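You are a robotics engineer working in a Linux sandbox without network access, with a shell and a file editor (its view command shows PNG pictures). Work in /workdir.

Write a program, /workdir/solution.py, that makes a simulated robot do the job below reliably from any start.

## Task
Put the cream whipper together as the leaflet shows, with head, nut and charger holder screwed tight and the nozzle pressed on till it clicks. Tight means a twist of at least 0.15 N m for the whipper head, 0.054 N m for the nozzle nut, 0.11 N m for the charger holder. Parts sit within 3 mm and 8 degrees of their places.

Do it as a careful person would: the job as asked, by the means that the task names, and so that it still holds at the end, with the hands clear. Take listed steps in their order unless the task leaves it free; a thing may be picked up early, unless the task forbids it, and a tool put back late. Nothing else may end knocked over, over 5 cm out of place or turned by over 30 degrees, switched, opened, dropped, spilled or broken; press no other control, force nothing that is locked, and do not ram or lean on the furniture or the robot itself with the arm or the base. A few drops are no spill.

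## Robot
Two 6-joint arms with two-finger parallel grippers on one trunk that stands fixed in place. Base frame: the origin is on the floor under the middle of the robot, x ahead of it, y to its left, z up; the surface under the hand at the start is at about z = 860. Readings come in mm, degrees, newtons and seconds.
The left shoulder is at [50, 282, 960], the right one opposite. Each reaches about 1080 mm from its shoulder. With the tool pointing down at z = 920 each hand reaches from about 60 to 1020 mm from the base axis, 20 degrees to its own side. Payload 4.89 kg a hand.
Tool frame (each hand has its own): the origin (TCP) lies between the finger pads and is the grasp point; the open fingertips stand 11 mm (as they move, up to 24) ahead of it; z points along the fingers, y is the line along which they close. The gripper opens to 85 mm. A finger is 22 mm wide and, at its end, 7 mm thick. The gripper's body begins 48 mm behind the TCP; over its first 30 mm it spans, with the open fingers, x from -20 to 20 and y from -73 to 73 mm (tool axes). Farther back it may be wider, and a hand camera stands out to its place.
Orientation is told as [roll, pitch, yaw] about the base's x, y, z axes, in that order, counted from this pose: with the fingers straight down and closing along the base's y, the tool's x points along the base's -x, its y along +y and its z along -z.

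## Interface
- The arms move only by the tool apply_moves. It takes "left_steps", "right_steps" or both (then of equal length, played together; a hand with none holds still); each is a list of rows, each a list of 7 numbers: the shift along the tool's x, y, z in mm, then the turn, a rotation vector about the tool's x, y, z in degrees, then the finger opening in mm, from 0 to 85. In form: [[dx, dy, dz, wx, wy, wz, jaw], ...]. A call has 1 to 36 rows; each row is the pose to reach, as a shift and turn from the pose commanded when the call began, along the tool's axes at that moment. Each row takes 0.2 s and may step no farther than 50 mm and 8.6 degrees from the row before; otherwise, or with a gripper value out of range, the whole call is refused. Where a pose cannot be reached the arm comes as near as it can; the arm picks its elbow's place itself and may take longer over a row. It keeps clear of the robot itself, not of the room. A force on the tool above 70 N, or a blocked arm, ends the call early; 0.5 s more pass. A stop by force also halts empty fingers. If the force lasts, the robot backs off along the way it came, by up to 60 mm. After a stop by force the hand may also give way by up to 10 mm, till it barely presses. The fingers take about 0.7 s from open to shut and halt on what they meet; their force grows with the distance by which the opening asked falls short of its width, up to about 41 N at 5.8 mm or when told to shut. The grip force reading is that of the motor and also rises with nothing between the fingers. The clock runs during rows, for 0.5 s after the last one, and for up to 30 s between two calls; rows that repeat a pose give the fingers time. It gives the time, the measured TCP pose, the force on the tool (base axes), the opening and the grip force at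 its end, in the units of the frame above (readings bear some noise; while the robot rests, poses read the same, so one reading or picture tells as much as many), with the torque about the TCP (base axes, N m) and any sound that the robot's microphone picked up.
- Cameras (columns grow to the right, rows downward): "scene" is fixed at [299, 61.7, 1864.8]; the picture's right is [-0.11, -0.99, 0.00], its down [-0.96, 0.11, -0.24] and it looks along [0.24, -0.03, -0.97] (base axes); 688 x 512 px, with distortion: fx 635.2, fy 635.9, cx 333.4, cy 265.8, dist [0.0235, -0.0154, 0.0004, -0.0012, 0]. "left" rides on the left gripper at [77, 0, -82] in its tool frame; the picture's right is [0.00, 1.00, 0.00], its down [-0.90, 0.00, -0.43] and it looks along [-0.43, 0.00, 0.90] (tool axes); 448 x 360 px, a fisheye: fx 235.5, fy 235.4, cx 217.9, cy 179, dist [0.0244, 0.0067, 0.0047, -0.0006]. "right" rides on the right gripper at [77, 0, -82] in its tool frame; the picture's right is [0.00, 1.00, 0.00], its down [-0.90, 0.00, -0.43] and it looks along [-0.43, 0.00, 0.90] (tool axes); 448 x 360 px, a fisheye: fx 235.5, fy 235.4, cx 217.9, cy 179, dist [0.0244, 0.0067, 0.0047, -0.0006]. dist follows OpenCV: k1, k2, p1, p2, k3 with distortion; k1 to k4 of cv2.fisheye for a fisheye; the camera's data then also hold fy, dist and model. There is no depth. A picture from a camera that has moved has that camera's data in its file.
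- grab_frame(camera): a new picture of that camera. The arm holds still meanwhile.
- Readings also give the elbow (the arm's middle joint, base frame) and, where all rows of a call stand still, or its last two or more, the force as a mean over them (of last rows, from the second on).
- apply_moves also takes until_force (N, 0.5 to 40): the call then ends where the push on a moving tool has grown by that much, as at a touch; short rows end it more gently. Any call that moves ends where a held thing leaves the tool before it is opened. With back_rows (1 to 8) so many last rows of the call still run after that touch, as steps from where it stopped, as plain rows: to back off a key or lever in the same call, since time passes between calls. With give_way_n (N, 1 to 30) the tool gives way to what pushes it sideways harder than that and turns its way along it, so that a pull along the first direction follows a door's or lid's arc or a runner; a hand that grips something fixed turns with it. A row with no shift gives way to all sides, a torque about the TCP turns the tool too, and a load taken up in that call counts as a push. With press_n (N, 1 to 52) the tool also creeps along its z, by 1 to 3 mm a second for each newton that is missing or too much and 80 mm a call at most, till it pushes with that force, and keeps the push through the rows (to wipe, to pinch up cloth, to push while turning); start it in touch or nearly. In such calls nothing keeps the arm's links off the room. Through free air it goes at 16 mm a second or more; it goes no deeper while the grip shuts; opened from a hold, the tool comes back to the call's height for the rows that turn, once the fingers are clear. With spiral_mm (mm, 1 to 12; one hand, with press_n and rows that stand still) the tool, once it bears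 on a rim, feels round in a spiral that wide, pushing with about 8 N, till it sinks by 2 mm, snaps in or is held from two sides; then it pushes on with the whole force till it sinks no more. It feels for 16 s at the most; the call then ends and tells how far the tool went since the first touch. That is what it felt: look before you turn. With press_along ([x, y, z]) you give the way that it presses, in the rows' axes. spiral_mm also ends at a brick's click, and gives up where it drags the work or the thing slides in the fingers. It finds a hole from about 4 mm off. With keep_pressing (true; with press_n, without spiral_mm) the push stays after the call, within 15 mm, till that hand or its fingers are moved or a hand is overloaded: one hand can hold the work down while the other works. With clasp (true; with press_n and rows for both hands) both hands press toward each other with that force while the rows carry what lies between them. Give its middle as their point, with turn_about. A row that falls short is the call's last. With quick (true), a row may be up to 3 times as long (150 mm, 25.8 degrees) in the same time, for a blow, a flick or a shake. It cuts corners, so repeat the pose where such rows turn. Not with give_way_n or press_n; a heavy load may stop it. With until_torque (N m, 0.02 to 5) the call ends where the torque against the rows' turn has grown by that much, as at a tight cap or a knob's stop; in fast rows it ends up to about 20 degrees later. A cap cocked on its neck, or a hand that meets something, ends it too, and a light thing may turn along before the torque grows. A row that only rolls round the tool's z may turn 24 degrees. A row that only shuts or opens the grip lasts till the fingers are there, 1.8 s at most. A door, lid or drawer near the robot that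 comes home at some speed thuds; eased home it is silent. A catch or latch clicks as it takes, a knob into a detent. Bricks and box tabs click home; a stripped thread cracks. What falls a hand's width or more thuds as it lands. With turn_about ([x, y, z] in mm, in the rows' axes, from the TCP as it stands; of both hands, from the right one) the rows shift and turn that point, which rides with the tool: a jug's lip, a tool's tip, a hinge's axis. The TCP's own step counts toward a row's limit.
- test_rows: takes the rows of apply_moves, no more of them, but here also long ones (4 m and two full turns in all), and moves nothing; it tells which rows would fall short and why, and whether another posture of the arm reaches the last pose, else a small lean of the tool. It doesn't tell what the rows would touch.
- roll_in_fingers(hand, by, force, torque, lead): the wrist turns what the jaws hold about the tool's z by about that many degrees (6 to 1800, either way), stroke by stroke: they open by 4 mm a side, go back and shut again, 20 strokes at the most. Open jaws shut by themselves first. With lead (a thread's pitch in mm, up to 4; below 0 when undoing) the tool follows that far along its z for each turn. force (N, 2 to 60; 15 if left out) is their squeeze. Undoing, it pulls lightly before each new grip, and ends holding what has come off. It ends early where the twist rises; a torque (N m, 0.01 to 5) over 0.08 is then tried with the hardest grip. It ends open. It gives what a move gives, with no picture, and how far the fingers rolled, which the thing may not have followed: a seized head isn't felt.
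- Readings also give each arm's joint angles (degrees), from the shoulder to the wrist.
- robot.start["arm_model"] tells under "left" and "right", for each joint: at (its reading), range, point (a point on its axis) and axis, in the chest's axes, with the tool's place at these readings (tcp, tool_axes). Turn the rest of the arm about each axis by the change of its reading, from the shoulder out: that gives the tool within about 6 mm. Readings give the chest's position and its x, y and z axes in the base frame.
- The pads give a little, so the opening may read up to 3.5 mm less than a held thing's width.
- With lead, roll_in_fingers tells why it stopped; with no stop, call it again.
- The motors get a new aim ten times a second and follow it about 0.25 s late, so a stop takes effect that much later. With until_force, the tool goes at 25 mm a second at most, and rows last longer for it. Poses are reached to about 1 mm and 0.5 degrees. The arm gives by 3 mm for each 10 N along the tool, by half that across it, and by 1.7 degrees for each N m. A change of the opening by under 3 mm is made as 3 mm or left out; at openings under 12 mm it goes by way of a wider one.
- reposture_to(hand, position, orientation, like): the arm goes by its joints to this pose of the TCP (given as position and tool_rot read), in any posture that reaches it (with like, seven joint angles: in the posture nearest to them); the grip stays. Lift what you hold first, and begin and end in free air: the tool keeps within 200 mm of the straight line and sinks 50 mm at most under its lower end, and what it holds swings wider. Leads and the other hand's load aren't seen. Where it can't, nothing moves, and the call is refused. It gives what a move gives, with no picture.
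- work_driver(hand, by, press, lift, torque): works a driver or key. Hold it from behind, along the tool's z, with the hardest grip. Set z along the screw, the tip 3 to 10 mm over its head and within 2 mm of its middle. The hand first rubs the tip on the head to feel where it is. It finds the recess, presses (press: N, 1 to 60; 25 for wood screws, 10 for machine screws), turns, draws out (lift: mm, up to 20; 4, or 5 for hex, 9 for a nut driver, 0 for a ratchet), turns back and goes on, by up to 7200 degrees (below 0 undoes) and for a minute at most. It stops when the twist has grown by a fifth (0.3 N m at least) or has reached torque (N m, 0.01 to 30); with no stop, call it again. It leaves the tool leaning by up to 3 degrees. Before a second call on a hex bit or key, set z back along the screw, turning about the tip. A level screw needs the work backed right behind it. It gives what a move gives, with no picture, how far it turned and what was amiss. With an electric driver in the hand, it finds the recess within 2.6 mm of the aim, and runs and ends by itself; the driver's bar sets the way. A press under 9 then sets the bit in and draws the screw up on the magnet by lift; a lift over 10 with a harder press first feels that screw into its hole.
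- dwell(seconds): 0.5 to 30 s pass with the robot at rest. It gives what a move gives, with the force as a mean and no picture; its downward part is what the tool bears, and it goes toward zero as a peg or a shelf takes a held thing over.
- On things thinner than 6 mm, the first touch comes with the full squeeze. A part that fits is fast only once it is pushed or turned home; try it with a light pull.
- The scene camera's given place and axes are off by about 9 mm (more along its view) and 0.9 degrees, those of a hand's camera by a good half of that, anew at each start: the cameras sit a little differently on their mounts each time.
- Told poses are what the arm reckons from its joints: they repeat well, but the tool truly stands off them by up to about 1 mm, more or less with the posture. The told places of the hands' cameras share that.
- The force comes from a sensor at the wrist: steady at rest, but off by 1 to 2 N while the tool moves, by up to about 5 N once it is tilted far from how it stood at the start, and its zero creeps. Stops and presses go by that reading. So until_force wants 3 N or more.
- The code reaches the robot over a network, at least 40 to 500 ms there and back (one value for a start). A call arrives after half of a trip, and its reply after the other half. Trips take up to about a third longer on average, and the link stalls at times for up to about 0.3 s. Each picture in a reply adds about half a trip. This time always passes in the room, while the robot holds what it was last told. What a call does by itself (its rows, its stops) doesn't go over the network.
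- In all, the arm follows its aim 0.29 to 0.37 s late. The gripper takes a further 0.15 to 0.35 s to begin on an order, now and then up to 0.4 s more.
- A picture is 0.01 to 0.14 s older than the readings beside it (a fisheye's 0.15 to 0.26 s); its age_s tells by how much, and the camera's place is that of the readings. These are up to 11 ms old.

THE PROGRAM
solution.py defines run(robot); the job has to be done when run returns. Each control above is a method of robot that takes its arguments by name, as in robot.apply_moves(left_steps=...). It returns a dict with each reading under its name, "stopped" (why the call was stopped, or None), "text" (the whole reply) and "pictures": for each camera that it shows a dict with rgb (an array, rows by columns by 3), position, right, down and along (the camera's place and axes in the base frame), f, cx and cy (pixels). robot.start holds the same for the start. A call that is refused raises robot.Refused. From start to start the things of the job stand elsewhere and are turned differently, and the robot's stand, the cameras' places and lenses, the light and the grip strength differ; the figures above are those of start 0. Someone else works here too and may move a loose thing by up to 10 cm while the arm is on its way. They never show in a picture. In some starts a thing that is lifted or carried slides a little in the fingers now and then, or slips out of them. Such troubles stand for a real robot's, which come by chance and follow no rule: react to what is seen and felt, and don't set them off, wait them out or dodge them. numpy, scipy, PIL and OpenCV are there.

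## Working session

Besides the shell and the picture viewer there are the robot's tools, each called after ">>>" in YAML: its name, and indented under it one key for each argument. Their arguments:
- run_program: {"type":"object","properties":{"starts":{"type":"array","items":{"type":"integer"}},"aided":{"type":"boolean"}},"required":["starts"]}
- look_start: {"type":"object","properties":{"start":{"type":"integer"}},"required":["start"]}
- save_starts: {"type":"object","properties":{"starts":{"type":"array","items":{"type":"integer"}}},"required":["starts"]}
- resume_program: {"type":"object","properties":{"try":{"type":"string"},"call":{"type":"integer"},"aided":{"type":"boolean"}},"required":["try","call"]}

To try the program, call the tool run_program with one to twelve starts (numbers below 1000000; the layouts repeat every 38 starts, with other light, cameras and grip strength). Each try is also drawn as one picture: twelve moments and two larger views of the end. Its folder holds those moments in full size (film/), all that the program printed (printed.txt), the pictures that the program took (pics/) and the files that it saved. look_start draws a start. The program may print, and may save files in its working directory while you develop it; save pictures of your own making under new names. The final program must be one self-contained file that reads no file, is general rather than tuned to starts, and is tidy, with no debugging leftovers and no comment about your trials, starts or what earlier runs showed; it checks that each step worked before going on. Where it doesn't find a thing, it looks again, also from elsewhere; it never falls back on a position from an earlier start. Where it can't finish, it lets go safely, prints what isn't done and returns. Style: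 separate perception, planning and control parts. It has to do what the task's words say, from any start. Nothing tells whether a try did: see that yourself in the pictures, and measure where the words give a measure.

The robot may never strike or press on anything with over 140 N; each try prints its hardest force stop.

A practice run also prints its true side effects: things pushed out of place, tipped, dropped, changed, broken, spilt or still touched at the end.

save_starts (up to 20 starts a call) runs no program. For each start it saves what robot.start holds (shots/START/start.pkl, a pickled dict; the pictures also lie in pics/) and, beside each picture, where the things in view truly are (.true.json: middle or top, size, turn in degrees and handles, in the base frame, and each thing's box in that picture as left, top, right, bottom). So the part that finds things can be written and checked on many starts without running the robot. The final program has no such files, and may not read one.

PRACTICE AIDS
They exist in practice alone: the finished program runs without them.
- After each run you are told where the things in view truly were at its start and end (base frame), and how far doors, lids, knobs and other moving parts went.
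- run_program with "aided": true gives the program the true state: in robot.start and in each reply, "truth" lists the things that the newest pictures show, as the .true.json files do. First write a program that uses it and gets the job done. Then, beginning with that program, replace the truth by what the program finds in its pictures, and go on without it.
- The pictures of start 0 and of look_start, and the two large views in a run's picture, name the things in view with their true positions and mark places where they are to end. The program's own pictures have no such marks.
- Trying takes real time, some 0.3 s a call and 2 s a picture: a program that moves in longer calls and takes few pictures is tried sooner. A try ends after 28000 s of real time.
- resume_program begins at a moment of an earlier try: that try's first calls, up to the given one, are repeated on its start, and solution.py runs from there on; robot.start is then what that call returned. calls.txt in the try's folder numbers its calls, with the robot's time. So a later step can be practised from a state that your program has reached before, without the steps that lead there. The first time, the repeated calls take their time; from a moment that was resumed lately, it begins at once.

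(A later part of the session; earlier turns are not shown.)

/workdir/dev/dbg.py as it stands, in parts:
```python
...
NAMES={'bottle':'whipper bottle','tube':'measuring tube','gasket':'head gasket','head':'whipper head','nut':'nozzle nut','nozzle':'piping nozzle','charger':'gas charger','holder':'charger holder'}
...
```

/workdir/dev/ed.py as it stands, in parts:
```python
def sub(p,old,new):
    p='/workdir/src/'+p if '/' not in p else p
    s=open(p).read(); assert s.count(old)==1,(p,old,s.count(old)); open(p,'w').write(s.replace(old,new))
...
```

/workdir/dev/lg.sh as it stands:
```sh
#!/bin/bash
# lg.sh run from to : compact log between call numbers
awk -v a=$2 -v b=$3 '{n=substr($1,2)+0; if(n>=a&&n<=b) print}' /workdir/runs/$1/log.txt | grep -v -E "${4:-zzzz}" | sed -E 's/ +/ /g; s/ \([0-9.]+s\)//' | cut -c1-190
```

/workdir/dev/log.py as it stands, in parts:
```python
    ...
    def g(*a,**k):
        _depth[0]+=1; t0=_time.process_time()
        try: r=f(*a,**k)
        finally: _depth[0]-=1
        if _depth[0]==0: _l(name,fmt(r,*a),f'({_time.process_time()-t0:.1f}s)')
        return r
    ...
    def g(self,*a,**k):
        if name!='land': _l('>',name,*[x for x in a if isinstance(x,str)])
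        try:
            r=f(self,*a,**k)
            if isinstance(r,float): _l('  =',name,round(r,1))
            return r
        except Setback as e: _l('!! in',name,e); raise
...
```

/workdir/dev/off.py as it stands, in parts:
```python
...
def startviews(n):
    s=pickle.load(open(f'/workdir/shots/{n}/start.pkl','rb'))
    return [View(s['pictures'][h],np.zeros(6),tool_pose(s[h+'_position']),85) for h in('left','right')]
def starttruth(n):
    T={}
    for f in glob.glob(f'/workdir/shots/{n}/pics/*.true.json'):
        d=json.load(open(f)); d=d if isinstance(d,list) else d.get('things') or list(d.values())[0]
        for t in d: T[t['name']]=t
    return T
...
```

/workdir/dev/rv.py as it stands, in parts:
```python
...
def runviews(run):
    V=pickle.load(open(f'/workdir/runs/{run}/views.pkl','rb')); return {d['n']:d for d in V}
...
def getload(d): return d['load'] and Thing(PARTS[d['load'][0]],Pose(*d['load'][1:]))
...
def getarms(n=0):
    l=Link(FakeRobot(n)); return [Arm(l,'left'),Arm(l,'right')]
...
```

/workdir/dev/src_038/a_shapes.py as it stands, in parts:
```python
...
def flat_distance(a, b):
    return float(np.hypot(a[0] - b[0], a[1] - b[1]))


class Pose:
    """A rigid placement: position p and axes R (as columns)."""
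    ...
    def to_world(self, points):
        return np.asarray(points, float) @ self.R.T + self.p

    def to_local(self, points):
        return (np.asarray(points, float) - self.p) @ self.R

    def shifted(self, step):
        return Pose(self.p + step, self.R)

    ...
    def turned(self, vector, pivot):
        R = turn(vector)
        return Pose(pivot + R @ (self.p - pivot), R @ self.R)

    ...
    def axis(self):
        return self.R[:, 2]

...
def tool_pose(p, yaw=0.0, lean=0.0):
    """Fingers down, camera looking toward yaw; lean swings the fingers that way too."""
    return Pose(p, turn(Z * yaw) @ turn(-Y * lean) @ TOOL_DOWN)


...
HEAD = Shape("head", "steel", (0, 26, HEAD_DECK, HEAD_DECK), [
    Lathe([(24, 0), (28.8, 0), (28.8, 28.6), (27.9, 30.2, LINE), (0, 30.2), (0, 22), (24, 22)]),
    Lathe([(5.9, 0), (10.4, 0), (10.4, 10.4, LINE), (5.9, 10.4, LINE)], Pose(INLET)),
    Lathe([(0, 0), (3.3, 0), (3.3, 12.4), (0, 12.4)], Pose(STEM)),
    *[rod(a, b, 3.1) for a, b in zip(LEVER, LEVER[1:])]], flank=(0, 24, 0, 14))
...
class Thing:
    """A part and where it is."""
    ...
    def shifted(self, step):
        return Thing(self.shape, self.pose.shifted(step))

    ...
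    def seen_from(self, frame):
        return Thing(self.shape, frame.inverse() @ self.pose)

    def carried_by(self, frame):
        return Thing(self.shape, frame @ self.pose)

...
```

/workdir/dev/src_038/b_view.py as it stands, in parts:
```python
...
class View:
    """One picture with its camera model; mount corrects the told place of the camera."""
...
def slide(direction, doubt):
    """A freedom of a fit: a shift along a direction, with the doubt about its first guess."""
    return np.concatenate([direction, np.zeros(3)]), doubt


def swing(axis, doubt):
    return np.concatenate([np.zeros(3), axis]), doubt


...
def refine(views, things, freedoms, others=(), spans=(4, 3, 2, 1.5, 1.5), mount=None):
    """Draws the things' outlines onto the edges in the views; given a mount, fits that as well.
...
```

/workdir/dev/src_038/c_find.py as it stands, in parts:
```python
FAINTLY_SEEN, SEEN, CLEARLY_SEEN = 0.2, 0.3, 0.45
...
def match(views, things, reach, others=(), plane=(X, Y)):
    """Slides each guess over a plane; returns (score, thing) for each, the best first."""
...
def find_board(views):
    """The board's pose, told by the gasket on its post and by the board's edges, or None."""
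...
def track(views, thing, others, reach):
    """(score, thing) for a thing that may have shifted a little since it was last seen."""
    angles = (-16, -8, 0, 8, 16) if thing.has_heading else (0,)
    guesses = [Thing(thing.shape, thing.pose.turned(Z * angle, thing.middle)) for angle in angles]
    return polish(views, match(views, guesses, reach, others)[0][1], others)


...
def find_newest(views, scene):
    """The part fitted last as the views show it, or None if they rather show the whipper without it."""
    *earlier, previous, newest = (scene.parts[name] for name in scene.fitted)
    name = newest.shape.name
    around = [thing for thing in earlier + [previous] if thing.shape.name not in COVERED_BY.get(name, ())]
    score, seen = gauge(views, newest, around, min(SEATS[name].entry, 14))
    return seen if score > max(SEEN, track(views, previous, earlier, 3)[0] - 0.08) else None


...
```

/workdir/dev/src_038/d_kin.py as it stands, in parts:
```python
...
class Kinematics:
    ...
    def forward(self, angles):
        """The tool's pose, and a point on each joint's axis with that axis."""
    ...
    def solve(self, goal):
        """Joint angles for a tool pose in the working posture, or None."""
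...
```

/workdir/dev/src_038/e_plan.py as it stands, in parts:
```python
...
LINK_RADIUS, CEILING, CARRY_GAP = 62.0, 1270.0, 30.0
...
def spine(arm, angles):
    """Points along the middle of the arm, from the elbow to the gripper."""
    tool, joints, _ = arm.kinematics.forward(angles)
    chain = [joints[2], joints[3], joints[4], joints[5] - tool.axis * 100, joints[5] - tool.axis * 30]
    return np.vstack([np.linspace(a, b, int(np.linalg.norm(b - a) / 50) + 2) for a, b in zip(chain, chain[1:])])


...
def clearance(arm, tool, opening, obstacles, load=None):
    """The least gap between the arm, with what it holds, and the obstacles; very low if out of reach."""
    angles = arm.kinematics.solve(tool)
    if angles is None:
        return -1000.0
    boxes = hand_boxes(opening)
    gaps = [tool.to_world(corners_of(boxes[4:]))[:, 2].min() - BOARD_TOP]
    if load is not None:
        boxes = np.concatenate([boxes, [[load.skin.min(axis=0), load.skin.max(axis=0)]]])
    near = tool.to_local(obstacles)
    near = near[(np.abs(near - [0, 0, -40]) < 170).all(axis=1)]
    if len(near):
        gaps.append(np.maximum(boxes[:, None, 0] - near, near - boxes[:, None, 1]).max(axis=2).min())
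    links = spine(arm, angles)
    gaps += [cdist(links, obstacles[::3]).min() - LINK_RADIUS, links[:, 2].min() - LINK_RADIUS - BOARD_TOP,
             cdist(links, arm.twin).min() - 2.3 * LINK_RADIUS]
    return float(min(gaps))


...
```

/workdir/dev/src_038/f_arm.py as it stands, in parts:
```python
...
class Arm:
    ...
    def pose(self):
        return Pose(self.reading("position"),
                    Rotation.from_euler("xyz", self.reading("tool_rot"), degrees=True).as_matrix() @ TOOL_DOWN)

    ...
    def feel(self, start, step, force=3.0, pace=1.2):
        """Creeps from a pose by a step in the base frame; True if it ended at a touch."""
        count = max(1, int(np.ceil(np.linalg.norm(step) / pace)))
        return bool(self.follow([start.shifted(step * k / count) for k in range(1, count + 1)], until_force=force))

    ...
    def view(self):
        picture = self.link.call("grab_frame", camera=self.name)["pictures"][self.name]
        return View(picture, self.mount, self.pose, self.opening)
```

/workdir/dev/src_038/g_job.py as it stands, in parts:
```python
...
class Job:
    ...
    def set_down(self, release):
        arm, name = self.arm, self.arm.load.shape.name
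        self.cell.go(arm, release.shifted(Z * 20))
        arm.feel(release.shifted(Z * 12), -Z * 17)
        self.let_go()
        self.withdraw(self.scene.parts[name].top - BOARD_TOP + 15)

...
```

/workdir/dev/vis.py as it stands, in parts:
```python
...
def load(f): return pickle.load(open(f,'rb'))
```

```bash
cd /workdir && cat > dev/held.py <<'E'
# caches all views with a load (and truth) -> /workdir/dev/held.pkl
exec(open('/workdir/dev/rv.py').read())
out=[]
for path in sorted(glob.glob('/workdir/runs/0[3-9][0-9]_*/views.pkl')):
    run=path.split('/')[-2]
    if int(run[:3])<32: continue
    V=runviews(run); fs=sorted(x for x in glob.glob(f"/workdir/runs/{run}/pics/*.png") if not x.split('/')[-1].startswith('000'))
    if len(fs)!=len(V): continue
    for p,d in zip(fs,V.values()):
        if d.get('load') and NAMES[d['load'][0]] in d['truth']:
            pic=json.load(open(p[:-4]+'.json')); pic['rgb']=cv2.imread(p)[:,:,::-1].copy(); out.append(dict(d,run=run,pic=pic))
pickle.dump(out,open('/workdir/dev/held.pkl','wb')); print(len(out))
E
python3 dev/held.py
cat > /tmp/h.py <<'E'
exec(open('/workdir/dev/rv.py').read())
H=pickle.load(open('/workdir/dev/held.pkl','rb'))
CZ=dict(head=22,holder=37.5,nut=12.7,nozzle=19,charger=32.3,tube=26)
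def centre(t): return t.pose.to_world([0,8*(t.shape is HEAD),CZ[t.shape.name]])
def find_held(view,load):
    part,(sideways,closing,ahead)=load.carried_by(view.tool),view.tool.R.T
    pads=view.tool.to_world(Z*16)
    guesses=[Thing(part.shape,part.pose.turned(closing*t,pads)) for t in range(-12,13,4)]
    fr=[slide(sideways,3),slide(ahead,3),swing(closing,2),slide(closing,0.5)]
    fits=[refine([view],[g],fr,spans=(3,2,1.5,1.5))[0][0] for _,g in match([view],guesses,30,plane=(sideways,ahead))[:3]]
    near=refine([view],[part],[slide(sideways,1),slide(ahead,1),slide(closing,.5)],spans=(3,2,1.5,1.5))[0][0]
    return match([view],fits,0)[0], match([view],[near],0)[0]
if __name__=='__main__':
  R=[]
  for d in H:
    if d['load'][0]=='gasket': continue
    v=View(d['pic'],d['mount'],Pose(*d['tool']),d['opening']); load=getload(d); g=d['truth'][NAMES[load.shape.name]]
    true=v.tool.to_local(g['centre'])-centre(load)
    if np.linalg.norm(true)>45: continue
    (s,t),(s0,t0)=find_held(v,load)
    f=lambda t:centre(t.seen_from(v.tool))-centre(load)
    R.append((load.shape.name,d['run'],d['n'],true,g['tilt'],s,f(t),np.degrees(np.arccos(min(1,t.pose.axis[2]))),s0,f(t0)))
  pickle.dump(R,open('/tmp/R.pkl','wb'))
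  for name in CZ:
    r=[x for x in R if x[0]==name]; e=np.array([x[6]-x[3] for x in r]); e0=np.array([x[9]-x[3] for x in r]); tr=np.array([x[3] for x in r])
    print(name,len(r),'true med',np.median(tr,0),'err med',np.median(e,0),'p90',np.percentile(np.abs(e-np.median(e,0)),90,axis=0),'near med',np.median(e0,0),'p90',np.percentile(np.abs(e0-np.median(e0,0)),90,axis=0),'score',np.percentile([x[5] for x in r],[5,50]))
    for x in r:
        if np.linalg.norm(x[3])>2.6 or np.linalg.norm(x[6]-np.median(e,0))>3.5: print('   ',x[1][:3]+x[1][9:],x[2],'true',x[3][::2].round(1),x[4],f'fit {x[5]:.2f}',x[6][::2].round(1),round(x[7]),f'near {x[8]:.2f}',x[9][::2].round(1))
E
time python3 /tmp/h.py
```

```text
260
head 41 true med [-0.1  -0.05 -0.  ] err med [ 0.35  0.   -0.49] p90 [0.97 1.04 1.54] near med [ 0.16  0.06 -0.47] p90 [1.76 0.92 2.38] score [0.44 0.58]
    03453 110 true [1.2 2.5] 1 fit 0.45 [1.  1.6] 1 near 0.36 [ 1.2 -0.4]
    03577 169 true [5.  2.1] 179 fit 0.48 [  3.7 -12.8] 1 near 0.31 [-0.1 -0.2]
    03577 248 true [3.1 2.5] 177 fit 0.42 [  1.6 -12.3] 3 near 0.31 [ 0.4 -0.5]
    03649 257 true [ 3.9 18.9] 32 fit 0.46 [ 5.6 10.8] 13 near 0.08 [-0.1 -0.2]
    038115 136 true [-0.7  4.3] 1 fit 0.54 [0.5 3.3] 0 near 0.39 [ 1.2 -0.2]
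    03849 176 true [-1.8 21.7] 2 fit 0.51 [-1.2 21.7] 7 near 0.20 [0.1 0. ]
holder 32 true med [-0.16 -0.13 -0.2 ] err med [ 0.5  -0.07 -2.32] p90 [ 7.68  0.64 31.62] near med [ 0.18  0.01 -0.31] p90 [0.67 0.86 1.38] score [0.37 0.47]
    03339 467 true [-0.3  0. ] 0 fit 0.43 [-2.6 29.3] 7 near 0.42 [ 0.2 -1.1]
    03341 454 true [ 0.3 -0.5] 0 fit 0.51 [-2.6 29.6] 5 near 0.50 [-0.2 -0.6]
    03343 418 true [-0.2  0.1] 0 fit 0.49 [-4.2 29.9] 11 near 0.46 [-0.  -0.3]
    03346 397 true [0.3 0.6] 0 fit 0.44 [-2.  29.8] 8 near 0.42 [ 0.3 -0.8]
    03347 579 true [ 0.8 -0.4] 1 fit 0.47 [ 11.3 -16.4] 8 near 0.40 [ 0.4 -0.4]
    03350 486 true [-0.7 -0.2] 0 fit 0.39 [-2.5 26.9] 10 near 0.40 [-0.2 -0.2]
    03352 444 true [-0.2 -0.3] 0 fit 0.50 [-4.  28.9] 12 near 0.47 [-0.  -0.4]
    03441 403 true [-0.4 -0.4] 0 fit 0.50 [-4.4 28.4] 12 near 0.52 [-0.2 -0.7]
    03450 471 true [ 0.2 -0.1] 1 fit 0.43 [-0.9 18.3] 11 near 0.37 [ 0.3 -0.2]
    03455 433 true [0.5 0.3] 0 fit 0.48 [ 3.3 -9.7] 12 near 0.44 [ 0.1 -1. ]
    03456 484 true [ 0.2 -2.3] 0 fit 0.46 [  4.7 -13.1] 10 near 0.35 [-0.7 -0.4]
    03578 696 true [-0.5 -0. ] 0 fit 0.45 [-6.3  6.1] 7 near 0.42 [-0.2  0.2]
    03683 698 true [ 0.2 -0.4] 0 fit 0.54 [ 3.7 -5.4] 2 near 0.51 [ 1.1 -1.6]
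    038115 431 true [-0.2  0.4] 1 fit 0.43 [-2.4 28.1] 3 near 0.41 [ 0.1 -1. ]
    038117 428 true [0.1 0.2] 0 fit 0.37 [-7.3  8.7] 7 near 0.32 [ 0.1 -1.4]
    038118 414 true [0.3 0.1] 0 fit 0.53 [-2.7 27.9] 12 near 0.51 [ 0.5 -0.3]
    038120 426 true [-0.5 -0.2] 0 fit 0.45 [  8.1 -12.3] 6 near 0.35 [ 0.6 -0.9]
    038121 467 true [-0.2  0. ] 0 fit 0.47 [-2.8 30.8] 8 near 0.45 [ 0.4 -0.9]
    038123 456 true [ 0.  -0.2] 1 fit 0.47 [-8.9 10.2] 10 near 0.41 [ 0.6 -1.4]
    03888 628 true [  1.1 -26.5] 0 fit 0.52 [  7.6 -29.3] 9 near 0.35 [1.1 0.9]
nut 32 true med [ 0.06 -0.12  0.05] err med [-1.5   0.16  7.69] p90 [17.88  0.89 23.  ] near med [-0.17  0.14  0.03] p90 [0.87 0.75 0.6 ] score [0.19 0.33]
    03339 280 true [ 0.1 -0. ] 1 fit 0.39 [-1.6  1.8] 4 near 0.31 [-0.2  0.3]
    03341 211 true [-1.1 -1.7] 0 fit 0.28 [ 5.7 27.7] 8 near 0.20 [-0.9 -0.6]
    03343 194 true [ 0.1 -0.1] 0 fit 0.27 [ 3.1 31.7] 8 near 0.32 [-0.1 -0. ]
    03346 191 true [-0.7  0.2] 0 fit 0.28 [ 3.5 30.9] 8 near 0.27 [-0.6 -0. ]
    03347 348 true [-0.3 -0.2] 0 fit 0.37 [-3.6  4.4] 7 near 0.31 [-0. -0.]
    03350 220 true [0.3 0.9] 0 fit 0.25 [ 6.6 27.3] 12 near 0.33 [0.2 0. ]
    03352 196 true [0.6 0.4] 0 fit 0.36 [-5.1  6.9] 7 near 0.25 [-0.   0.3]
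    03441 193 true [-0.4  0.4] 0 fit 0.23 [ 6.1 29.2] 0 near 0.20 [-0.5  0.1]
    03450 241 true [0.4 0.4] 0 fit 0.26 [ 8.3 25.1] 3 near 0.24 [0.1 0.4]
    03451 190 true [-0.4 -0.1] 1 fit 0.47 [-0.4 -0.6] 3 near 0.41 [-0.2 -0.1]
    03453 192 true [ 0.9 -0.1] 0 fit 0.38 [-5.4  7.9] 8 near 0.35 [0.2 0.3]
    03455 193 true [ 1.3 -0.2] 1 fit 0.50 [-1.   1.8] 3 near 0.47 [-0.   0.2]
    03456 238 true [0.5 0.2] 0 fit 0.29 [-18.  -27.4] 4 near 0.19 [-0.1 -0. ]
    03457 241 true [ 0.1 -0.1] 0 fit 0.42 [-3.6  4.1] 6 near 0.37 [-0.1  0.2]
    03576 351 true [ 1.  -0.2] 0 fit 0.23 [-26.8  29.8] 8 near 0.19 [-0.   0.1]
    03578 347 true [-0.9  0.4] 1 fit 0.33 [ 4.7 30.1] 12 near 0.27 [-0.4 -0.2]
    03582 311 true [ 0.3 -0.1] 1 fit 0.38 [-2.5  2.4] 4 near 0.34 [-0.3  0.2]
    03649 721 true [-0.9 -0.1] 1 fit 0.19 [ 6.3 26.8] 12 near 0.19 [-1.1 -0.2]
    03682 360 true [ 0.4 -0.2] 1 fit 0.33 [-2.4  3.7] 4 near 0.28 [0.  0.4]
    03683 401 true [ 0.  -0.2] 1 fit 0.49 [-2.5  2.9] 4 near 0.41 [-0.3  0.4]
    03686 321 true [ 0.  -0.2] 0 fit 0.18 [ 7.  27.3] 4 near 0.39 [ 0.1 -0.2]
    038114 193 true [ 0.  -0.1] 0 fit 0.40 [-3.5  3.5] 7 near 0.35 [-0.5 -0.1]
    038115 240 true [-1.   0.8] 0 fit 0.36 [-2.2  2.8] 1 near 0.33 [-0.3  0.5]
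    038116 236 true [0.4 0.6] 0 fit 0.34 [16.9 18.5] 12 near 0.27 [0.6 0.2]
    038117 201 true [-0.2  0.1] 1 fit 0.24 [ 9.9 30.5] 4 near 0.21 [-0.5 -0.1]
    038118 197 true [-0.   0.4] 0 fit 0.43 [-3.2  3.7] 6 near 0.38 [-0.1  0.1]
    038119 234 true [0.1 0.1] 1 fit 0.20 [10.2 30.5] 5 near 0.25 [-0.2 -0.4]
    038120 191 true [-0.6  0.3] 0 fit 0.40 [-6.1  7.7] 8 near 0.35 [-0.5  0.4]
    038121 229 true [-1.5  0.7] 0 fit 0.33 [24.2  7.8] 12 near 0.25 [-0.4  0.3]
    03849 347 true [ 2.1 -0.1] 1 fit 0.23 [ 7.9 31. ] 5 near 0.20 [0.8 0.2]
    03888 266 true [-0.1  0.1] 0 fit 0.30 [-24.   25.2] 11 near 0.27 [0.  0.2]
nozzle 27 true med [ 0.12 -0.02  0.1 ] err med [-1.59  0.07 16.11] p90 [11.17  0.68 16.49] near med [-0.36 -0.04  0.26] p90 [0.56 0.62 0.76] score [0.25 0.34]
    03339 396 true [-0.1 -0.2] 0 fit 0.29 [10.5 13.4] 9 near 0.33 [-0.4  0.3]
    03341 329 true [ 0.5 -0. ] 0 fit 0.32 [ 7.  17.2] 13 near 0.29 [-0.1  0.6]
    03343 325 true [0.4 0.7] 0 fit 0.32 [13.2  8.9] 0 near 0.24 [-0.   0.6]
    03346 307 true [0.3 0.2] 0 fit 0.32 [-11.8  30.4] 5 near 0.20 [0.3 0.4]
    03347 503 true [ 0.4 -0.1] 0 fit 0.47 [3.4 5.7] 12 near 0.36 [-0.3 -0.1]
    03350 373 true [-0.1 -0. ] 0 fit 0.35 [-0.4  0.9] 1 near 0.34 [-0.3  0.6]
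    03352 320 true [-0.5  0.3] 0 fit 0.31 [-10.4  28.7] 1 near 0.29 [-0.3  0.7]
    03441 330 true [ 0.1 -0. ] 0 fit 0.34 [ 7.9 16.1] 13 near 0.28 [-0.1  0.2]
    03450 400 true [ 0.4 -0. ] 0 fit 0.21 [ 5.4 16.8] 3 near 0.24 [-0.1  0.5]
    03453 342 true [0.1 0.4] 0 fit 0.39 [-6.9 22.6] 1 near 0.36 [-0.1  0.4]
    03456 412 true [0.7 0. ] 0 fit 0.28 [ 2.9 20.5] 7 near 0.26 [0.  0.6]
    03578 473 true [0.  0.4] 0 fit 0.31 [ 7.3 16.3] 9 near 0.12 [-0.5  0.3]
    03686 528 true [0.1 0.2] 0 fit 0.43 [-18.9 -22.1] 8 near 0.07 [-0.3  0.8]
    038114 337 true [0.1 0.2] 0 fit 0.34 [ 1.4 -1.2] 4 near 0.33 [-0.2  0.3]
    038115 360 true [ 0.9 -0.5] 0 fit 0.24 [-10.4  29.3] 8 near 0.24 [0.1 0.6]
    038116 366 true [1.3 0.8] 0 fit 0.59 [-9.2 28.3] 11 near 0.41 [0.  0.4]
    038117 355 true [0.1 0. ] 0 fit 0.33 [ 1.9 -2.2] 4 near 0.32 [-0.2  0.1]
    038118 338 true [-0.2  0.4] 0 fit 0.43 [-9.6 26.9] 3 near 0.34 [-0.2  0.5]
    038119 361 true [0.2 0.6] 0 fit 0.34 [-5.1 21.4] 11 near 0.34 [-0.2  0.6]
    038121 414 true [ 0.1 -0.6] 0 fit 0.44 [-7.4 23.6] 9 near 0.30 [-0.3  0.4]
    038123 345 true [-0.6  0.3] 0 fit 0.46 [-12.5  15.5] 11 near 0.31 [-0.4  0.4]
    03849 475 true [0.2 0.5] 0 fit 0.27 [-4.9 21.4] 12 near 0.24 [-0.   0.8]
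    03888 557 true [ 0.5 -0.9] 0 fit 0.53 [ 0.9 -0.6] 1 near 0.54 [0.1 0.3]
charger 28 true med [ 0.18 -0.1  -0.3 ] err med [-0.13  0.13 -0.17] p90 [13.07  0.93 20.3 ] near med [ 0.16  0.12 -0.36] p90 [0.94 0.71 0.99] score [0.53 0.64]
    03339 423 true [ 0.  -0.4] 1 fit 0.55 [-10.5  20.3] 2 near 0.52 [ 0.7 -0.4]
    03343 356 true [0.1 0.2] 0 fit 0.52 [-3.8  9.4] 4 near 0.50 [ 0.3 -0.8]
    03347 532 true [0.9 0.8] 0 fit 0.65 [-5.2  8.2] 11 near 0.65 [ 1.  -0.6]
    03352 347 true [0.5 0.2] 0 fit 0.59 [ 15.5 -19.5] 12 near 0.54 [ 0.4 -0.4]
    03453 370 true [-0.4 -0.1] 1 fit 0.63 [-14.3  24.4] 2 near 0.60 [ 0.4 -0.6]
    03686 558 true [ 0.1 -0.7] 0 fit 0.64 [-4.2 12.6] 4 near 0.59 [ 0.4 -0.5]
    038115 387 true [0.7 0.3] 0 fit 0.59 [-15.5  26.4] 8 near 0.57 [ 0.8 -0.1]
    038119 389 true [0.1 0.1] 1 fit 0.65 [-2.3  4. ] 5 near 0.59 [ 0.3 -0.4]
    03849 503 true [-0.  -0.4] 1 fit 0.62 [ 4.3 -6.8] 4 near 0.57 [ 0.4 -0.9]
    03888 584 true [-0.8 -1. ] 1 fit 0.54 [-9.2 18.9] 1 near 0.53 [ 0.2 -0.4]
    03888 689 true [ 0.7 -2.5] 6 fit 0.53 [ 13.3 -17.5] 12 near 0.44 [ 0.1 -0.2]
tube 47 true med [ 0.04  0.07 -0.1 ] err med [-0.31  0.06  0.58] p90 [1.63 0.71 2.38] near med [ 0.33  0.1  -0.21] p90 [0.82 0.87 0.82] score [0.33 0.42]
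    03450 48 true [0.3 0.4] 1 fit 0.42 [-2.   4.9] 3 near 0.42 [ 0.6 -0.3]
    03580 48 true [-0.6 -0.5] 1 fit 0.36 [ 1.6 -5. ] 1 near 0.32 [-0.2  0. ]
    038118 50 true [ 0.4 -0.6] 0 fit 0.30 [-12.8 -29.1] 5 near 0.23 [ 0.3 -0.7]
    03849 68 true [-0.5  0.2] 0 fit 0.44 [-2.3  4.5] 3 near 0.42 [ 0.4 -0.4]
real	1m2.660s
user	2m0.201s
sys	0m2.131s
```

```bash
cd /workdir && cat > dev/gs.py <<'E'
import re,glob,collections,numpy as np
R=collections.defaultdict(list)
for f in sorted(glob.glob('/workdir/runs/0*/log.txt')):
    if int(f.split('/')[-2][:3])<33: continue
    L=open(f).read().split('\n')
    for a,b in zip(L,L[1:]):
        m=re.match(r'\[(\d+) \d+\] gauge \[.*?\] ([-\d.]+) (\w+) .*true d\[\s*([-\d.]+)\s+([-\d.]+)\s*\] z\[([\d.-]+)',a); k=re.match(r'\[\d+ \d+\] track \[.*?\] ([-\d.]+)',b)
        if m and k: R[m[3],float(m[6])>950 and np.hypot(float(m[4]),float(m[5]))<8].append((float(m[2]),float(k[1]),f.split('/')[-2][:3]+f.split('/')[-2][9:]+':'+m[1]))
for k in sorted(R):
    a=np.array([r[:2] for r in R[k]]); d=a[:,0]-a[:,1]
    print(k,len(a),'score',np.percentile(a[:,0],[0,10,50,100]).round(2),'margin',np.percentile(d,[0,10,50,100]).round(2),R[k][d.argmin() if k[1] else d.argmax()][2])
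E
python3 dev/gs.py; grep "> fit\|!! in" runs/038_start49/log.txt | cut -c1-100 | tr '\n' ';'; echo; dev/lg.sh 038_start49 170 235 'search 6|find_whipper|recognise.* 0\.[012]. ' | cut -c1-150 | head -60
```

```text
('charger', np.True_) 39 score [0.48 0.61 0.67 0.74] margin [-0.12  0.02  0.16  0.36] 03888:642
('gasket', np.False_) 11 score [0.32 0.33 0.34 0.36] margin [-0.2  -0.19 -0.17 -0.15] 03449:219
('gasket', np.True_) 65 score [0.7  0.85 0.87 0.88] margin [0.28 0.29 0.32 0.36] 03649:204
('head', np.True_) 39 score [0.49 0.56 0.62 0.69] margin [0.35 0.47 0.51 0.61] 03849:188
('holder', np.True_) 25 score [0.36 0.42 0.48 0.61] margin [0.28 0.31 0.38 0.49] 038117:474
('nozzle', np.True_) 27 score [0.41 0.49 0.56 0.64] margin [0.19 0.21 0.26 0.44] 03450:410
('tube', np.True_) 62 score [0.52 0.59 0.66 0.73] margin [0.05 0.14 0.23 0.29] 03339:79
[49 150] > fit tube;[78 226] > fit gasket;[114 304] > fit head;[128 341] !! in insert the head has slipped out;[143 366] > fit gasket;[181 480] !! in land the head has slipped out;[181 480] !! in insert the head has slipped out;[211 583] !! in finish the head did not sit right;[237 656] > fit nut;[271 747] !! in set_down the nut has slipped out;[271 747] !! in handle the nut has slipped out;[295 802] !! in handle the nut is no longer where it was;[437 1181] > fit nozzle;[486 1305] > fit charger;[512 1372] > fit holder;
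[170 447] track [170] 0.64 head [418.5 143.3 872. ] yaw17 tilt0.0 | true d[ 0.2 -0.1] z[872.0, 916.0] tilt0
[171 451] mv l 13 until_for=6 [418.4, 143.4, 899.1] -80.0 F [0.2, 0.5, -0.4] Tz 0.03 w 70.4 
[172 454] mv l 1 [418.4, 143.3, 899.4] -80.1 F [0.0, 0.4, -0.5] Tz 0.03 w 57.6 
[173 457] > insert head
[173 457] plan_insertion [ 428.7 54. 1024.4] yaw139 ax[-0. -0. -1.]
[173 457] plan_ascent [409.9 160.4 954.4] yaw139 ax[-0. -0. -1.]
[177 471] mv l 24 until_for=3.0 [428.7, 53.6, 1062.0] 138.6 F [0.4, 0.5, -1.3] Tz 0.02 w 52.5 stopped in row 1 (left hand): the force on th
[177 471] = land 30.1
[179 476] mv l 35 until_for=3.0 [429.6, 54.0, 1054.8] 138.6 F [0.3, 0.4, -0.2] Tz 0.03 w 52.5 stopped in row 13 (left hand): the force on t
[179 476] = land 22.9
[181 480] TRUTH whipper bottle [428.0, 54.0, 939.0] -> [429.0, 57.0, 940.0] tilt 0
[181 480] mv l 29 until_for=3.0 [429.2, 54.8, 1056.5] 138.9 F [0.8, -0.9, 0.2] Tz 0.01 w 44.0 stopped in row 6 (left hand): the force on th
[181 480] !! in land the head has slipped out
[181 480] !! in insert the head has slipped out
[181 480] > free_hands
[182 482] mv l 1 [429.2, 54.9, 1056.5] 138.9 F [0.6, 0.4, -0.4] Tz 0.01 w 56.3 
[183 484] > finish head
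[184 485] mv l 1 [429.1, 55.1, 1101.1] 138.9 F [0.5, 0.7, -1.4] Tz -0.01 w 70.4 
[188 495] gauge [186, 188] 0.49 head [ 429.5 56.3 1004.5] yaw-108 tilt2.6 | true d[0.4 1.8] z[1004.0, 1049.0] tilt0
[188 495] track [186, 188] 0.14 gasket [ 428.7 52.5 1008.6] yaw-152 tilt0.0 | true d[-0.3 -3.5] z[1009.0, 1013.0] tilt0
[188 495] > mend head
[188 495] plan_steadying None
[188 495] plan_regrip left 9.8 [ 429.5 56.3 1031.7] yaw-12 ax[ 0. 0. -1.]
[190 515] mv l 13 until_for=6 [429.6, 56.3, 1031.5] -12.2 F [0.3, 0.6, 0.0] Tz 0.02 w 70.4 
[191 517] mv l 1 [429.4, 56.4, 1031.8] -12.0 F [0.5, 1.1, 0.1] Tz 0.03 w 57.6 
[192 522] TRUTH measuring tube [428.0, 55.0, 991.0] -> [431.0, 55.0, 991.0] tilt 0
[192 522] TRUTH head gasket [428.0, 56.0, 1011.0] -> [431.0, 55.0, 1011.0] tilt 0
[192 522] mv l 13 press_n=14 until_tor=0.33 [429.8, 55.2, 1030.7] 130.5 F [0.0, 0.8, 1.1] Tz 0.02 w 57.6 stopped in row 13 (left hand): the torque gre
[192 522] > secure head
[193 530] mv l 29 press_n=12 until_tor=0.11 [430.1, 54.8, 1027.4] 163.1 F [-1.0, 2.3, 11.9] Tz 0.05 w 57.6 
[195 534] mv l 1 [430.2, 54.7, 1028.3] 163.1 F [0.5, 1.1, -0.5] Tz 0.02 w 72.3 
[196 537] plan_regrip left 14.3 [ 426.9 54. 1027.9] yaw138 ax[ 0. 0. -1.]
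[198 545] mv l 12 until_for=6 [427.2, 54.0, 1028.7] 137.8 F [0.6, 0.7, -0.1] Tz 0.02 w 72.3 
[199 547] TRUTH head gasket [431.0, 55.0, 1011.0] -> [429.0, 53.0, 1011.0] tilt 1
[199 547] TRUTH whipper head [424.0, 60.0, 1024.0] -> [422.0, 58.0, 1024.0] tilt 1
[199 547] mv l 1 [427.5, 54.3, 1029.1] 137.8 F [0.8, 1.2, -0.4] Tz 0.01 w 57.6 
[200 554] mv l 29 press_n=14 until_tor=0.11 [427.6, 53.2, 1025.8] 163.2 F [0.8, -0.1, 13.2] Tz 0.03 w 57.6 
[202 558] mv l 1 [427.1, 54.2, 1025.9] 163.2 F [0.6, 0.8, -0.3] Tz 0.01 w 72.0 
[203 560] plan_regrip left 14.3 [ 426.9 54. 1025.1] yaw138 ax[ 0. 0. -1.]
[205 568] mv l 12 until_for=6 [427.3, 54.1, 1024.7] 137.6 F [0.7, 0.9, 0.2] Tz 0.02 w 72.0 
[206 570] mv l 1 [427.4, 54.3, 1024.8] 137.6 F [0.9, 1.1, -0.1] Tz 0.02 w 57.9 
[207 576] TRUTH whipper bottle [429.0, 53.0, 940.0] -> [427.0, 55.0, 940.0] tilt 1
[207 576] TRUTH measuring tube [431.0, 53.0, 991.0] -> [429.0, 55.0, 991.0] tilt 1
[207 576] TRUTH head gasket [430.0, 52.0, 1011.0] -> [428.0, 55.0, 1011.0] tilt 1
[207 576] mv l 29 press_n=14 until_tor=0.11 [425.9, 53.2, 1023.0] -124.5 F [0.6, -0.7, -0.1] Tz -0.02 w 57.9 stopped in row 24 (left hand): the torque
[209 579] mv l 1 [426.3, 53.4, 1023.0] -123.8 F [0.8, 1.1, -0.6] Tz 0.02 w 72.3 
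[211 583] !! in finish the head did not sit right
[211 583] > free_hands
[212 585] > finish head
[213 587] mv l 1 [426.1, 53.3, 1139.7] -123.8 F [0.7, 0.7, -1.2] Tz -0.01 w 69.1 
[217 595] gauge [215, 217] 0.64 head [425.8 54.5 996.9] yaw179 tilt0.7 | true d[-0.1 0.4] z[997.0, 1041.0] tilt0
[217 595] track [215, 217] 0.13 gasket [ 425. 53.3 1008.6] yaw-163 tilt0.0 | true d[-2. -0.7] z[1009.0, 1013.0] tilt0
[217 595] > tighten head
[217 595] plan_steadying left 20.7 [430.1 58.9 945.5] yaw-132 ax[-0.58 -0.64 -0.5 ]
[217 595] > steady
[218 600] mv l 1 [427.7, 54.3, 1074.8] 30.2 F [0.3, 0.9, -0.4] Tz 0.0 w 85.1 
[220 611] mv l 14 until_for=8 [430.0, 58.8, 945.8] -131.6 F [-0.1, -2.5, 0.7] Tz -0.2 w 85.1 
[221 614] mv l 1 [430.1, 58.9, 945.8] -131.6 F [-0.2, -2.6, 0.5] Tz -0.19 w 61.1 
[222 616] mv r 1 [329.6, -450.1, 1200.3] -0.2 F [0.5, 0.0, 0.1] Tz -0.02 w 70.7 
[226 624] plan_regrip right 9.7 [ 426.1 54.2 1024.2] yaw96 ax[ 0. 0. -1.]
```

```bash
cd /workdir && cat > /tmp/a.py <<'E'
exec(open('/workdir/dev/rv.py').read())
P={k:[] for k in NAMES}
for n in range(20):
    T=starttruth(n); b=find_board(startviews(n))
    for k,N in NAMES.items():
        if N in T: P[k].append(b.to_local(T[N]['centre'])[:2])
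for k in P: a=np.array(P[k]); print(k,'x',np.sort(a[:,0]).round().astype(int),'y',a[:,1].min().round(),a[:,1].max().round())
L,R=getarms(119)
for tag,p,yaw in(('blk',[335.2,-265.8,935.1],36),('blk',[348.1,-256.7,917.3],33),('blk',[342.3,-229.5,936.3],28)):
  for lean in(0,20,30):
    t=tool_pose(p,yaw,lean); a=L.kinematics.solve(t)
    print(tag,lean,None if a is None else (a.round(),cdist(spine(L,a),L.twin).min().round(),L.kinematics.forward(a)[1][2:].round().tolist()))
print(L.kinematics.limits.T)
E
python3 /tmp/a.py; dev/lg.sh 038_start119 445 602 | grep plan_handling
```

```text
bottle x [-64 -64 -53 -49 -43 -43 -33 -25 -22 -12  -3  10  16  28  38  42  54  58  59  67] y -92.0 99.0
tube x [-125 -124 -123 -113 -111  -98  -94  -91  -88  -81  -80  -69  -34  -21  -17   17   30   57   88   88] y -199.0 274.0
gasket x [-56 -54 -54 -53 -53 -51 -50 -50 -48 -47 -47 -46 -46 -46 -46 -45 -45 -45 -44 -43] y 213.0 229.0
head x [-110   16   28   30   37   47   51   72   74   74   74   76   77   79   79   83   85   86   92   97] y -60.0 281.0
nut x [-136 -127 -125 -122 -116 -116 -111  -97  -92  -77  -58  -58  -31    0    5   18   84   92   97  102] y -270.0 106.0
nozzle x [-131 -122 -122  -98  -91  -89  -87  -78  -73  -69  -22  -15   -1    0    4   17   34   55   75   98] y -279.0 69.0
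charger x [-143 -128 -124 -101  -98  -97  -95  -81  -36  -25  -14  -12   -3   16   27   72   72   81   85  110] y -259.0 182.0
holder x [-126 -119 -116 -110 -109  -95  -74  -65  -32    7   61   75   77   83   83   84   87   87  105  107] y -262.0 39.0
blk 0 (array([ 58.,  37.,  72., 108.,  90.,  94.]), np.float64(186.0), [[190.0, 201.0, 1300.0], [389.0, -113.0, 1177.0], [282.0, -181.0, 1177.0], [335.0, -266.0, 1077.0]])
blk 20 (array([ 64.,  41.,  66., 103., 110., 101.]), np.float64(154.0), [[175.0, 168.0, 1282.0], [339.0, -169.0, 1169.0], [225.0, -225.0, 1169.0], [296.0, -294.0, 1069.0]])
blk 30 (array([ 67.,  43.,  63.,  99., 119., 105.]), np.float64(156.0), [[168.0, 150.0, 1270.0], [315.0, -196.0, 1158.0], [198.0, -246.0, 1158.0], [278.0, -308.0, 1058.0]])
blk 0 (array([ 56.,  37.,  74., 111.,  90.,  89.]), np.float64(198.0), [[196.0, 202.0, 1299.0], [399.0, -103.0, 1159.0], [293.0, -173.0, 1159.0], [348.0, -257.0, 1059.0]])
blk 20 (array([ 63.,  40.,  70., 108., 110.,  96.]), np.float64(166.0), [[179.0, 172.0, 1284.0], [346.0, -155.0, 1149.0], [233.0, -213.0, 1149.0], [307.0, -283.0, 1051.0]])
blk 30 (array([ 66.,  43.,  68., 105., 120., 100.]), np.float64(169.0), [[171.0, 155.0, 1273.0], [322.0, -180.0, 1136.0], [206.0, -232.0, 1136.0], [289.0, -295.0, 1040.0]])
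blk 0 (array([ 56.,  33.,  78., 111.,  90.,  84.]), np.float64(222.0), [[184.0, 227.0, 1318.0], [391.0, -75.0, 1178.0], [286.0, -147.0, 1178.0], [342.0, -230.0, 1078.0]])
blk 20 (array([ 62.,  35.,  77., 112., 110.,  90.]), np.float64(195.0), [[166.0, 202.0, 1309.0], [335.0, -121.0, 1164.0], [223.0, -180.0, 1164.0], [299.0, -252.0, 1070.0]])
blk 30 (array([ 65.,  37.,  76., 111., 120.,  94.]), np.float64(181.0), [[159.0, 186.0, 1301.0], [310.0, -143.0, 1149.0], [194.0, -195.0, 1149.0], [280.0, -263.0, 1059.0]])
[[-170.  -95.    2.  -66. -170. -175.]
 [ 170.  112.  164.  273.  170.  175.]]
[449 1026] plan_handling holder left merit 6.9 [ 347.1 -257.6 903.5] yaw31 ax[ 0.43 0.26 -0.87] -> [330.8 -60.6 897.2] yaw-90 ax[ 0. 0.87 -0.5 ]
[457 1050] plan_handling holder left merit 7.4 [ 334.7 -265.9 903.5] yaw33 ax[ 0.42 0.27 -0.87] -> [ 367.6 -280.4 913.2] yaw15 ax[-0.84 -0.22 -0.5 ]
[470 1073] plan_handling holder left merit 3.6 [ 348. -257.1 903.5] yaw33 ax[ 0.42 0.27 -0.87] -> [330.8 -60.6 897.2] yaw-90 ax[ 0. 0.87 -0.5 ]
[476 1089] plan_handling holder left merit 4.2 [ 347.8 -257. 903.5] yaw33 ax[ 0.42 0.27 -0.87] -> [330.8 -60.6 897.2] yaw-90 ax[ 0. 0.87 -0.5 ]
[503 1143] plan_handling holder right merit 5.4 [ 342.1 -260.2 901.1] yaw31 ax[ 0. 0. -1.] -> [ 347.8 -224.6 901.1] yaw178 ax[ 0. 0. -1.]
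[511 1162] plan_handling holder right merit 5.4 [ 342.7 -260.3 901.1] yaw32 ax[ 0. 0. -1.] -> [ 349.3 -228.8 901.1] yaw-137 ax[ 0. 0. -1.]
[522 1191] plan_handling holder right merit 7.5 [ 359.3 -225.4 907.7] yaw-132 ax[-0.47 -0.23 -0.85] -> [ 373.1 -215.8 913.3] yaw25 ax[-0.79 -0.36 -0.5 ]
[529 1203] plan_handling holder right merit 6.3 [ 359.1 -225.7 907.8] yaw-129 ax[-0.46 -0.25 -0.85] -> [ 373.1 -215.8 913.2] yaw25 ax[-0.78 -0.37 -0.5 ]
[557 1260] plan_handling holder left merit 7.1 [ 342.3 -229.2 903.5] yaw28 ax[ 0.44 0.23 -0.87] -> [ 328.4 -120.5 897.2] yaw-90 ax[ 0. 0.87 -0.5 ]
[564 1280] plan_handling holder left merit 7.1 [ 342.6 -228.9 903.5] yaw27 ax[ 0.45 0.22 -0.87] -> [ 328.4 -120.5 897.2] yaw-90 ax[ 0. 0.87 -0.5 ]
[594 1330] plan_handling holder left merit 3.3 [ 328.2 -236.7 903.5] yaw27 ax[ 0.44 0.23 -0.87] -> [ 369.9 -220.5 913.2] yaw15 ax[-0.84 -0.22 -0.5 ]
[600 1343] plan_handling holder left merit 3.4 [ 328.5 -236.1 903.5] yaw27 ax[ 0.45 0.22 -0.87] -> [ 369.9 -220.5 913.2] yaw15 ax[-0.84 -0.22 -0.5 ]
```

```bash
cd /workdir && python3 - <<'E'
exec(open('/workdir/dev/ed.py').read())
sub('c_find.py','''    return seen if score > max(SEEN, track(views, previous, earlier, 3)[0] - 0.08) else None''','''    stacked = flat_distance(newest.pose.p, previous.pose.p) < 10
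    return seen if score > max(SEEN, track(views, previous, earlier, 3)[0] - 0.08 if stacked else 0) else None''')
sub('g_job.py',"arm.feel(release.shifted(Z * 12), -Z * 17)","arm.feel(release.shifted(Z * 12), -Z * 40)")
sub('e_plan.py',"2.3 * LINK_RADIUS","3.1 * LINK_RADIUS")
E
python3 dev/build.py dbg.py log.py; python3 dev/check.py
cat > dev/slips.py <<'E'
import re,glob,sys
for f in sorted(glob.glob('/workdir/runs/0*/log.txt')):
    r=f.split('/')[-2]
    if int(r[:3])<int(sys.argv[1]) or r[:3] in('035','036'): continue
    L=open(f).read().split('\n'); grip=None
    for i,l in enumerate(L):
        m=re.match(r'\[(\d+) (\d+)\]\s+mv . \d+ until_for=6',l)
        if m: grip=int(m[2])
        if 'slipped out' in l and 'slipped out' not in L[i-1]:
            mv=next(x for x in L[i::-1] if ' mv ' in x); t=int(l.split()[1][:-1])
            print(r,l.split('in ')[1][:24],'dt',t-grip,re.sub(r' F .*? w',' w',mv.split('mv')[1])[:95])
E
python3 dev/slips.py 32; (timeout 550 python3 dev/pt.py 0 10 2 > /tmp/pt1.txt & timeout 550 python3 dev/pt.py 10 20 2 > /tmp/pt2.txt; wait); cat /tmp/pt1.txt /tmp/pt2.txt
```

```text
checked 2081 lines
033_start41 insert the charger has s dt 6  r 13 [476.7, -45.0, 997.2] 10.0 w 0.0 stopped in row 10 (right hand): the held thin
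033_start47 insert the tube has slip dt 5  l 4 [600.3, 178.3, 965.3] -104.9 w 0.0 stopped in row 4 (left hand): the held thing 
033_start47 insert the head has slip dt 7  l 18 [673.3, 123.7, 960.8] 100.2 w 3.5 stopped in row 9 (left hand): the held thing 
033_start50 handle the nut has slipp dt 4  r 5 [362.6, -249.2, 921.3] 159.9 w 0.0 stopped in row 5 (right hand): the held thing
033_start50 set_down the nozzle has  dt 7  r 21 [443.9, -158.5, 932.1] 103.8 w 0.0 stopped in row 8 (right hand): the held thing
033_start50 insert the charger has s dt 10  l 14 [438.2, -11.1, 1078.3] 34.9 w 0.0 stopped in row 5 (left hand): the held thing 
033_start52 insert the holder has sl dt 8  r 14 [511.9, -44.1, 1005.5] -175.4 w 0.0 stopped in row 14 (right hand): the held thin
034_start49 insert the gasket has sl dt 13  l 8 until_for=3.0 [438.9, 66.9, 1052.8] -35.3 w 5.6 stopped in row 3 (left hand): the force on
034_start50 handle the nut has slipp dt 4  r 5 [318.6, -344.3, 919.7] 83.8 w 0.0 stopped in row 5 (right hand): the held thing
034_start50 insert the nozzle has sl dt 8  r 12 [436.5, -68.8, 1088.6] 34.7 w 0.0 stopped in row 7 (right hand): the held thing heard: th
034_start55 set_down the holder has  dt 6  r 24 [511.9, 39.1, 983.7] -66.1 w 0.0 stopped in row 6 (right hand): the held thing
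034_start56 set_down the nut has sli dt 9  r 25 [356.8, -212.8, 931.2] -12.9 w 0.0 stopped in row 21 (right hand): the held thin
034_start57 insert the nut has slipp dt 10  r 11 [421.5, 93.9, 1082.8] -150.2 w 0.0 stopped in row 10 (right hand): the held thin heard: t
034_start57 insert the nozzle has sl dt 9  r 10 [417.6, 58.8, 1099.5] 35.1 w 0.0 stopped in row 9 (right hand): the held thing heard: thu
038_start117 set_down the nut has sli dt 7  r 18 [431.8, -102.0, 932.2] -5.7 w 0.0 stopped in row 13 (right hand): the held thin
038_start119 set_down the holder has  dt 9  r 28 [372.4, -215.9, 962.8] 25.1 w 0.0 stopped in row 26 (right hand): the held thin
038_start119 set_down the holder has  dt 9  r 28 [373.2, -215.9, 942.5] 24.9 w 0.0 stopped in row 27 (right hand): the held thin
038_start121 insert the nozzle has sl dt 8  r 11 [542.3, -5.6, 1022.9] 25.0 w 0.0 stopped in row 5 (right hand): the held thing
038_start123 insert the charger has s dt 7  l 14 [553.0, -24.7, 961.7] 8.0 w 0.0 stopped in row 11 (left hand): the held thing
038_start49 insert the head has slip dt 9  l 11 [409.6, 159.7, 953.6] 136.0 w 33.9 stopped in row 11 (left hand): the held thing
038_start49 land the head has slippe dt 29  l 29 until_for=3.0 [429.2, 54.8, 1056.5] 138.9 w 44.0 stopped in row 6 (left hand): the force 
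038_start49 set_down the nut has sli dt 10  r 25 [390.4, -228.9, 915.5] 119.6 w 0.0 stopped in row 25 (right hand): the held thin
038_start88 insert the head has slip dt 8  l 28 [539.8, -7.9, 990.1] 53.2 w 31.9 stopped in row 15 (left hand): the held thing
038_start88 set_down the nozzle has  dt 7  r 23 [421.8, -169.5, 939.5] 64.2 w 0.0 stopped in row 16 (right hand): the held thin
038_start88 set_down the nozzle has  dt 7  r 19 [408.5, -163.2, 931.6] 56.5 w 0.0 stopped in row 14 (right hand): the held thin
038_start88 insert the nozzle has sl dt 8  r 11 [437.1, -4.4, 1087.3] 35.1 w 0.0 stopped in row 9 (right hand): the held thing heard: thu
038_start88 insert the nozzle has sl dt 9  r 11 [437.9, 6.2, 1093.8] 35.0 w 0.0 stopped in row 9 (right hand): the held thing heard: thud
0 | tub:P13^25@70 gas:P2^44@70 hea:P12^67@108S25 nut:R5EP14^92@108S25 noz:EP14^44@90 cha:P13^55@70 hol:R5EP14^55@108S25 21s
1 noz:E | tub:P14^25@70 gas:P2^37@70 hea:P13^68@108S23 nut:EP14^92@108S23 noz:P13^25@90 cha:P14^55@70 hol:R5EP13^92@108S23 26s
2 noz:E | tub:P14^25@70 gas:P4^37@90 hea:P14^80@108S21 nut:R5EP13^25@90S21 noz:P12^25@108 cha:P15^25@108 hol:EP13^25@90S25 25s
3 | tub:P12^25@70 gas:P3^37@70 hea:P14^55@108S23 nut:EP13^140@108S24 noz:EP13^25@108 cha:P13^25@135 hol:EP13^92@90S24 27s
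4 | tub:P15^25@70 gas:P5^37@70 hea:P16^55@108S25 nut:EP14^92@108S25 noz:EP14^25@108 cha:P15^67@70 hol:EP14^55@90S25 20s
5 nut:E | tub:P13^25@70 gas:P2^37@70 hea:P12^25@135S23 nut:P13^25@108S23 noz:R6EP15^25@90 cha:P14^55@90 hol:EP14^104@108S23 30s
6 | tub:P13^55@70 gas:P4^37@90 hea:P13^25@135S24 nut:EP13^32@90S24 noz:R4EP13^55@108 cha:P13^55@90 hol:EP13^56@70S24 26s
7 | tub:P14^25@70 gas:P4^37@90 hea:P11^55@108S23 nut:R4EP12^25@90S24 noz:R5EP13^55@108 cha:P12^25@108 hol:EP12^104@90S25 26s
8 nut:E | tub:P14^25@108 gas:P4^37@90 hea:P13^67@90S24 nut:P13^104@90S24 noz:R5EP13^55@108 cha:P12^55@90 hol:EP12^104@90S25 30s
9 | tub:P14^25@70 gas:P4^37@90 hea:P13^61@90S24 nut:R4EP12^25@90S24 noz:EP12^55@108 cha:P13^68@90 hol:EP12^25@90S26 24s
10 | tub:P13^25@70 gas:P3^37@90 hea:P12^61@108S23 nut:EP14^25@135S25 noz:R5EP14^25@108 cha:P13^55@70 hol:EP13^55@90S25 22s
11 hol:E | tub:P13^55@90 gas:P4^37@90 hea:P14^25@135S23 nut:EP14^55@108S23 noz:EP12^55@108 cha:P12^55@90 hol:P13^32@90S23 24s
12 nut:E | tub:P13^25@108 gas:P2^37@90 hea:P9^68@90S23 nut:P14^32@90S23 noz:EP13^25@108 cha:P12^55@70 hol:EP13^68@90S24 29s
13 | tub:P13^32@70 gas:P3^37@70 hea:P14^55@108S24 nut:EP13^25@108S24 noz:EP13^55@90 cha:P13^25@90 hol:EP12^92@108S24 27s
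14 nut:E | tub:P14^25@70 gas:P2^68@70 hea:P11^44@108S23 nut:P12^55@135S24 noz:EP13^25@108 cha:P12^25@135 hol:EP14^92@90S25 27s
15 | tub:P13^25@108 gas:P1^37@108 hea:P12^80@90S25 nut:EP15^55@90S26 noz:R5EP15^55@108 cha:P13^25@108 hol:R5EP13^55@108S26 27s
16 noz:E | tub:P14^25@70 gas:P1^37@90 hea:P12^25@108S25 nut:EP15S25 noz:P15^25@135 cha:P14^55@70 hol:EP15^104@108S25 33s
17 | tub:P14^32@70 gas:P5^37@90 hea:P15^68@108S24 nut:EP13S24 noz:EP13^25@108 cha:P11^25@70 hol:EP13^25@90S26 28s
18 | tub:P13^25@108 gas:P3^37@90 hea:P14^25@135S23 nut:EP14^116@90S23 noz:EP13^55@108 cha:P12^55@90 hol:R5EP13^32@90S23 27s
19 | tub:P15^25@108 gas:P4^37@90 hea:P13^37@90S24 nut:R4EP12^80@90S25 noz:EP12^25@135 cha:P14^55@108 hol:EP14^55@108S25 22s
```

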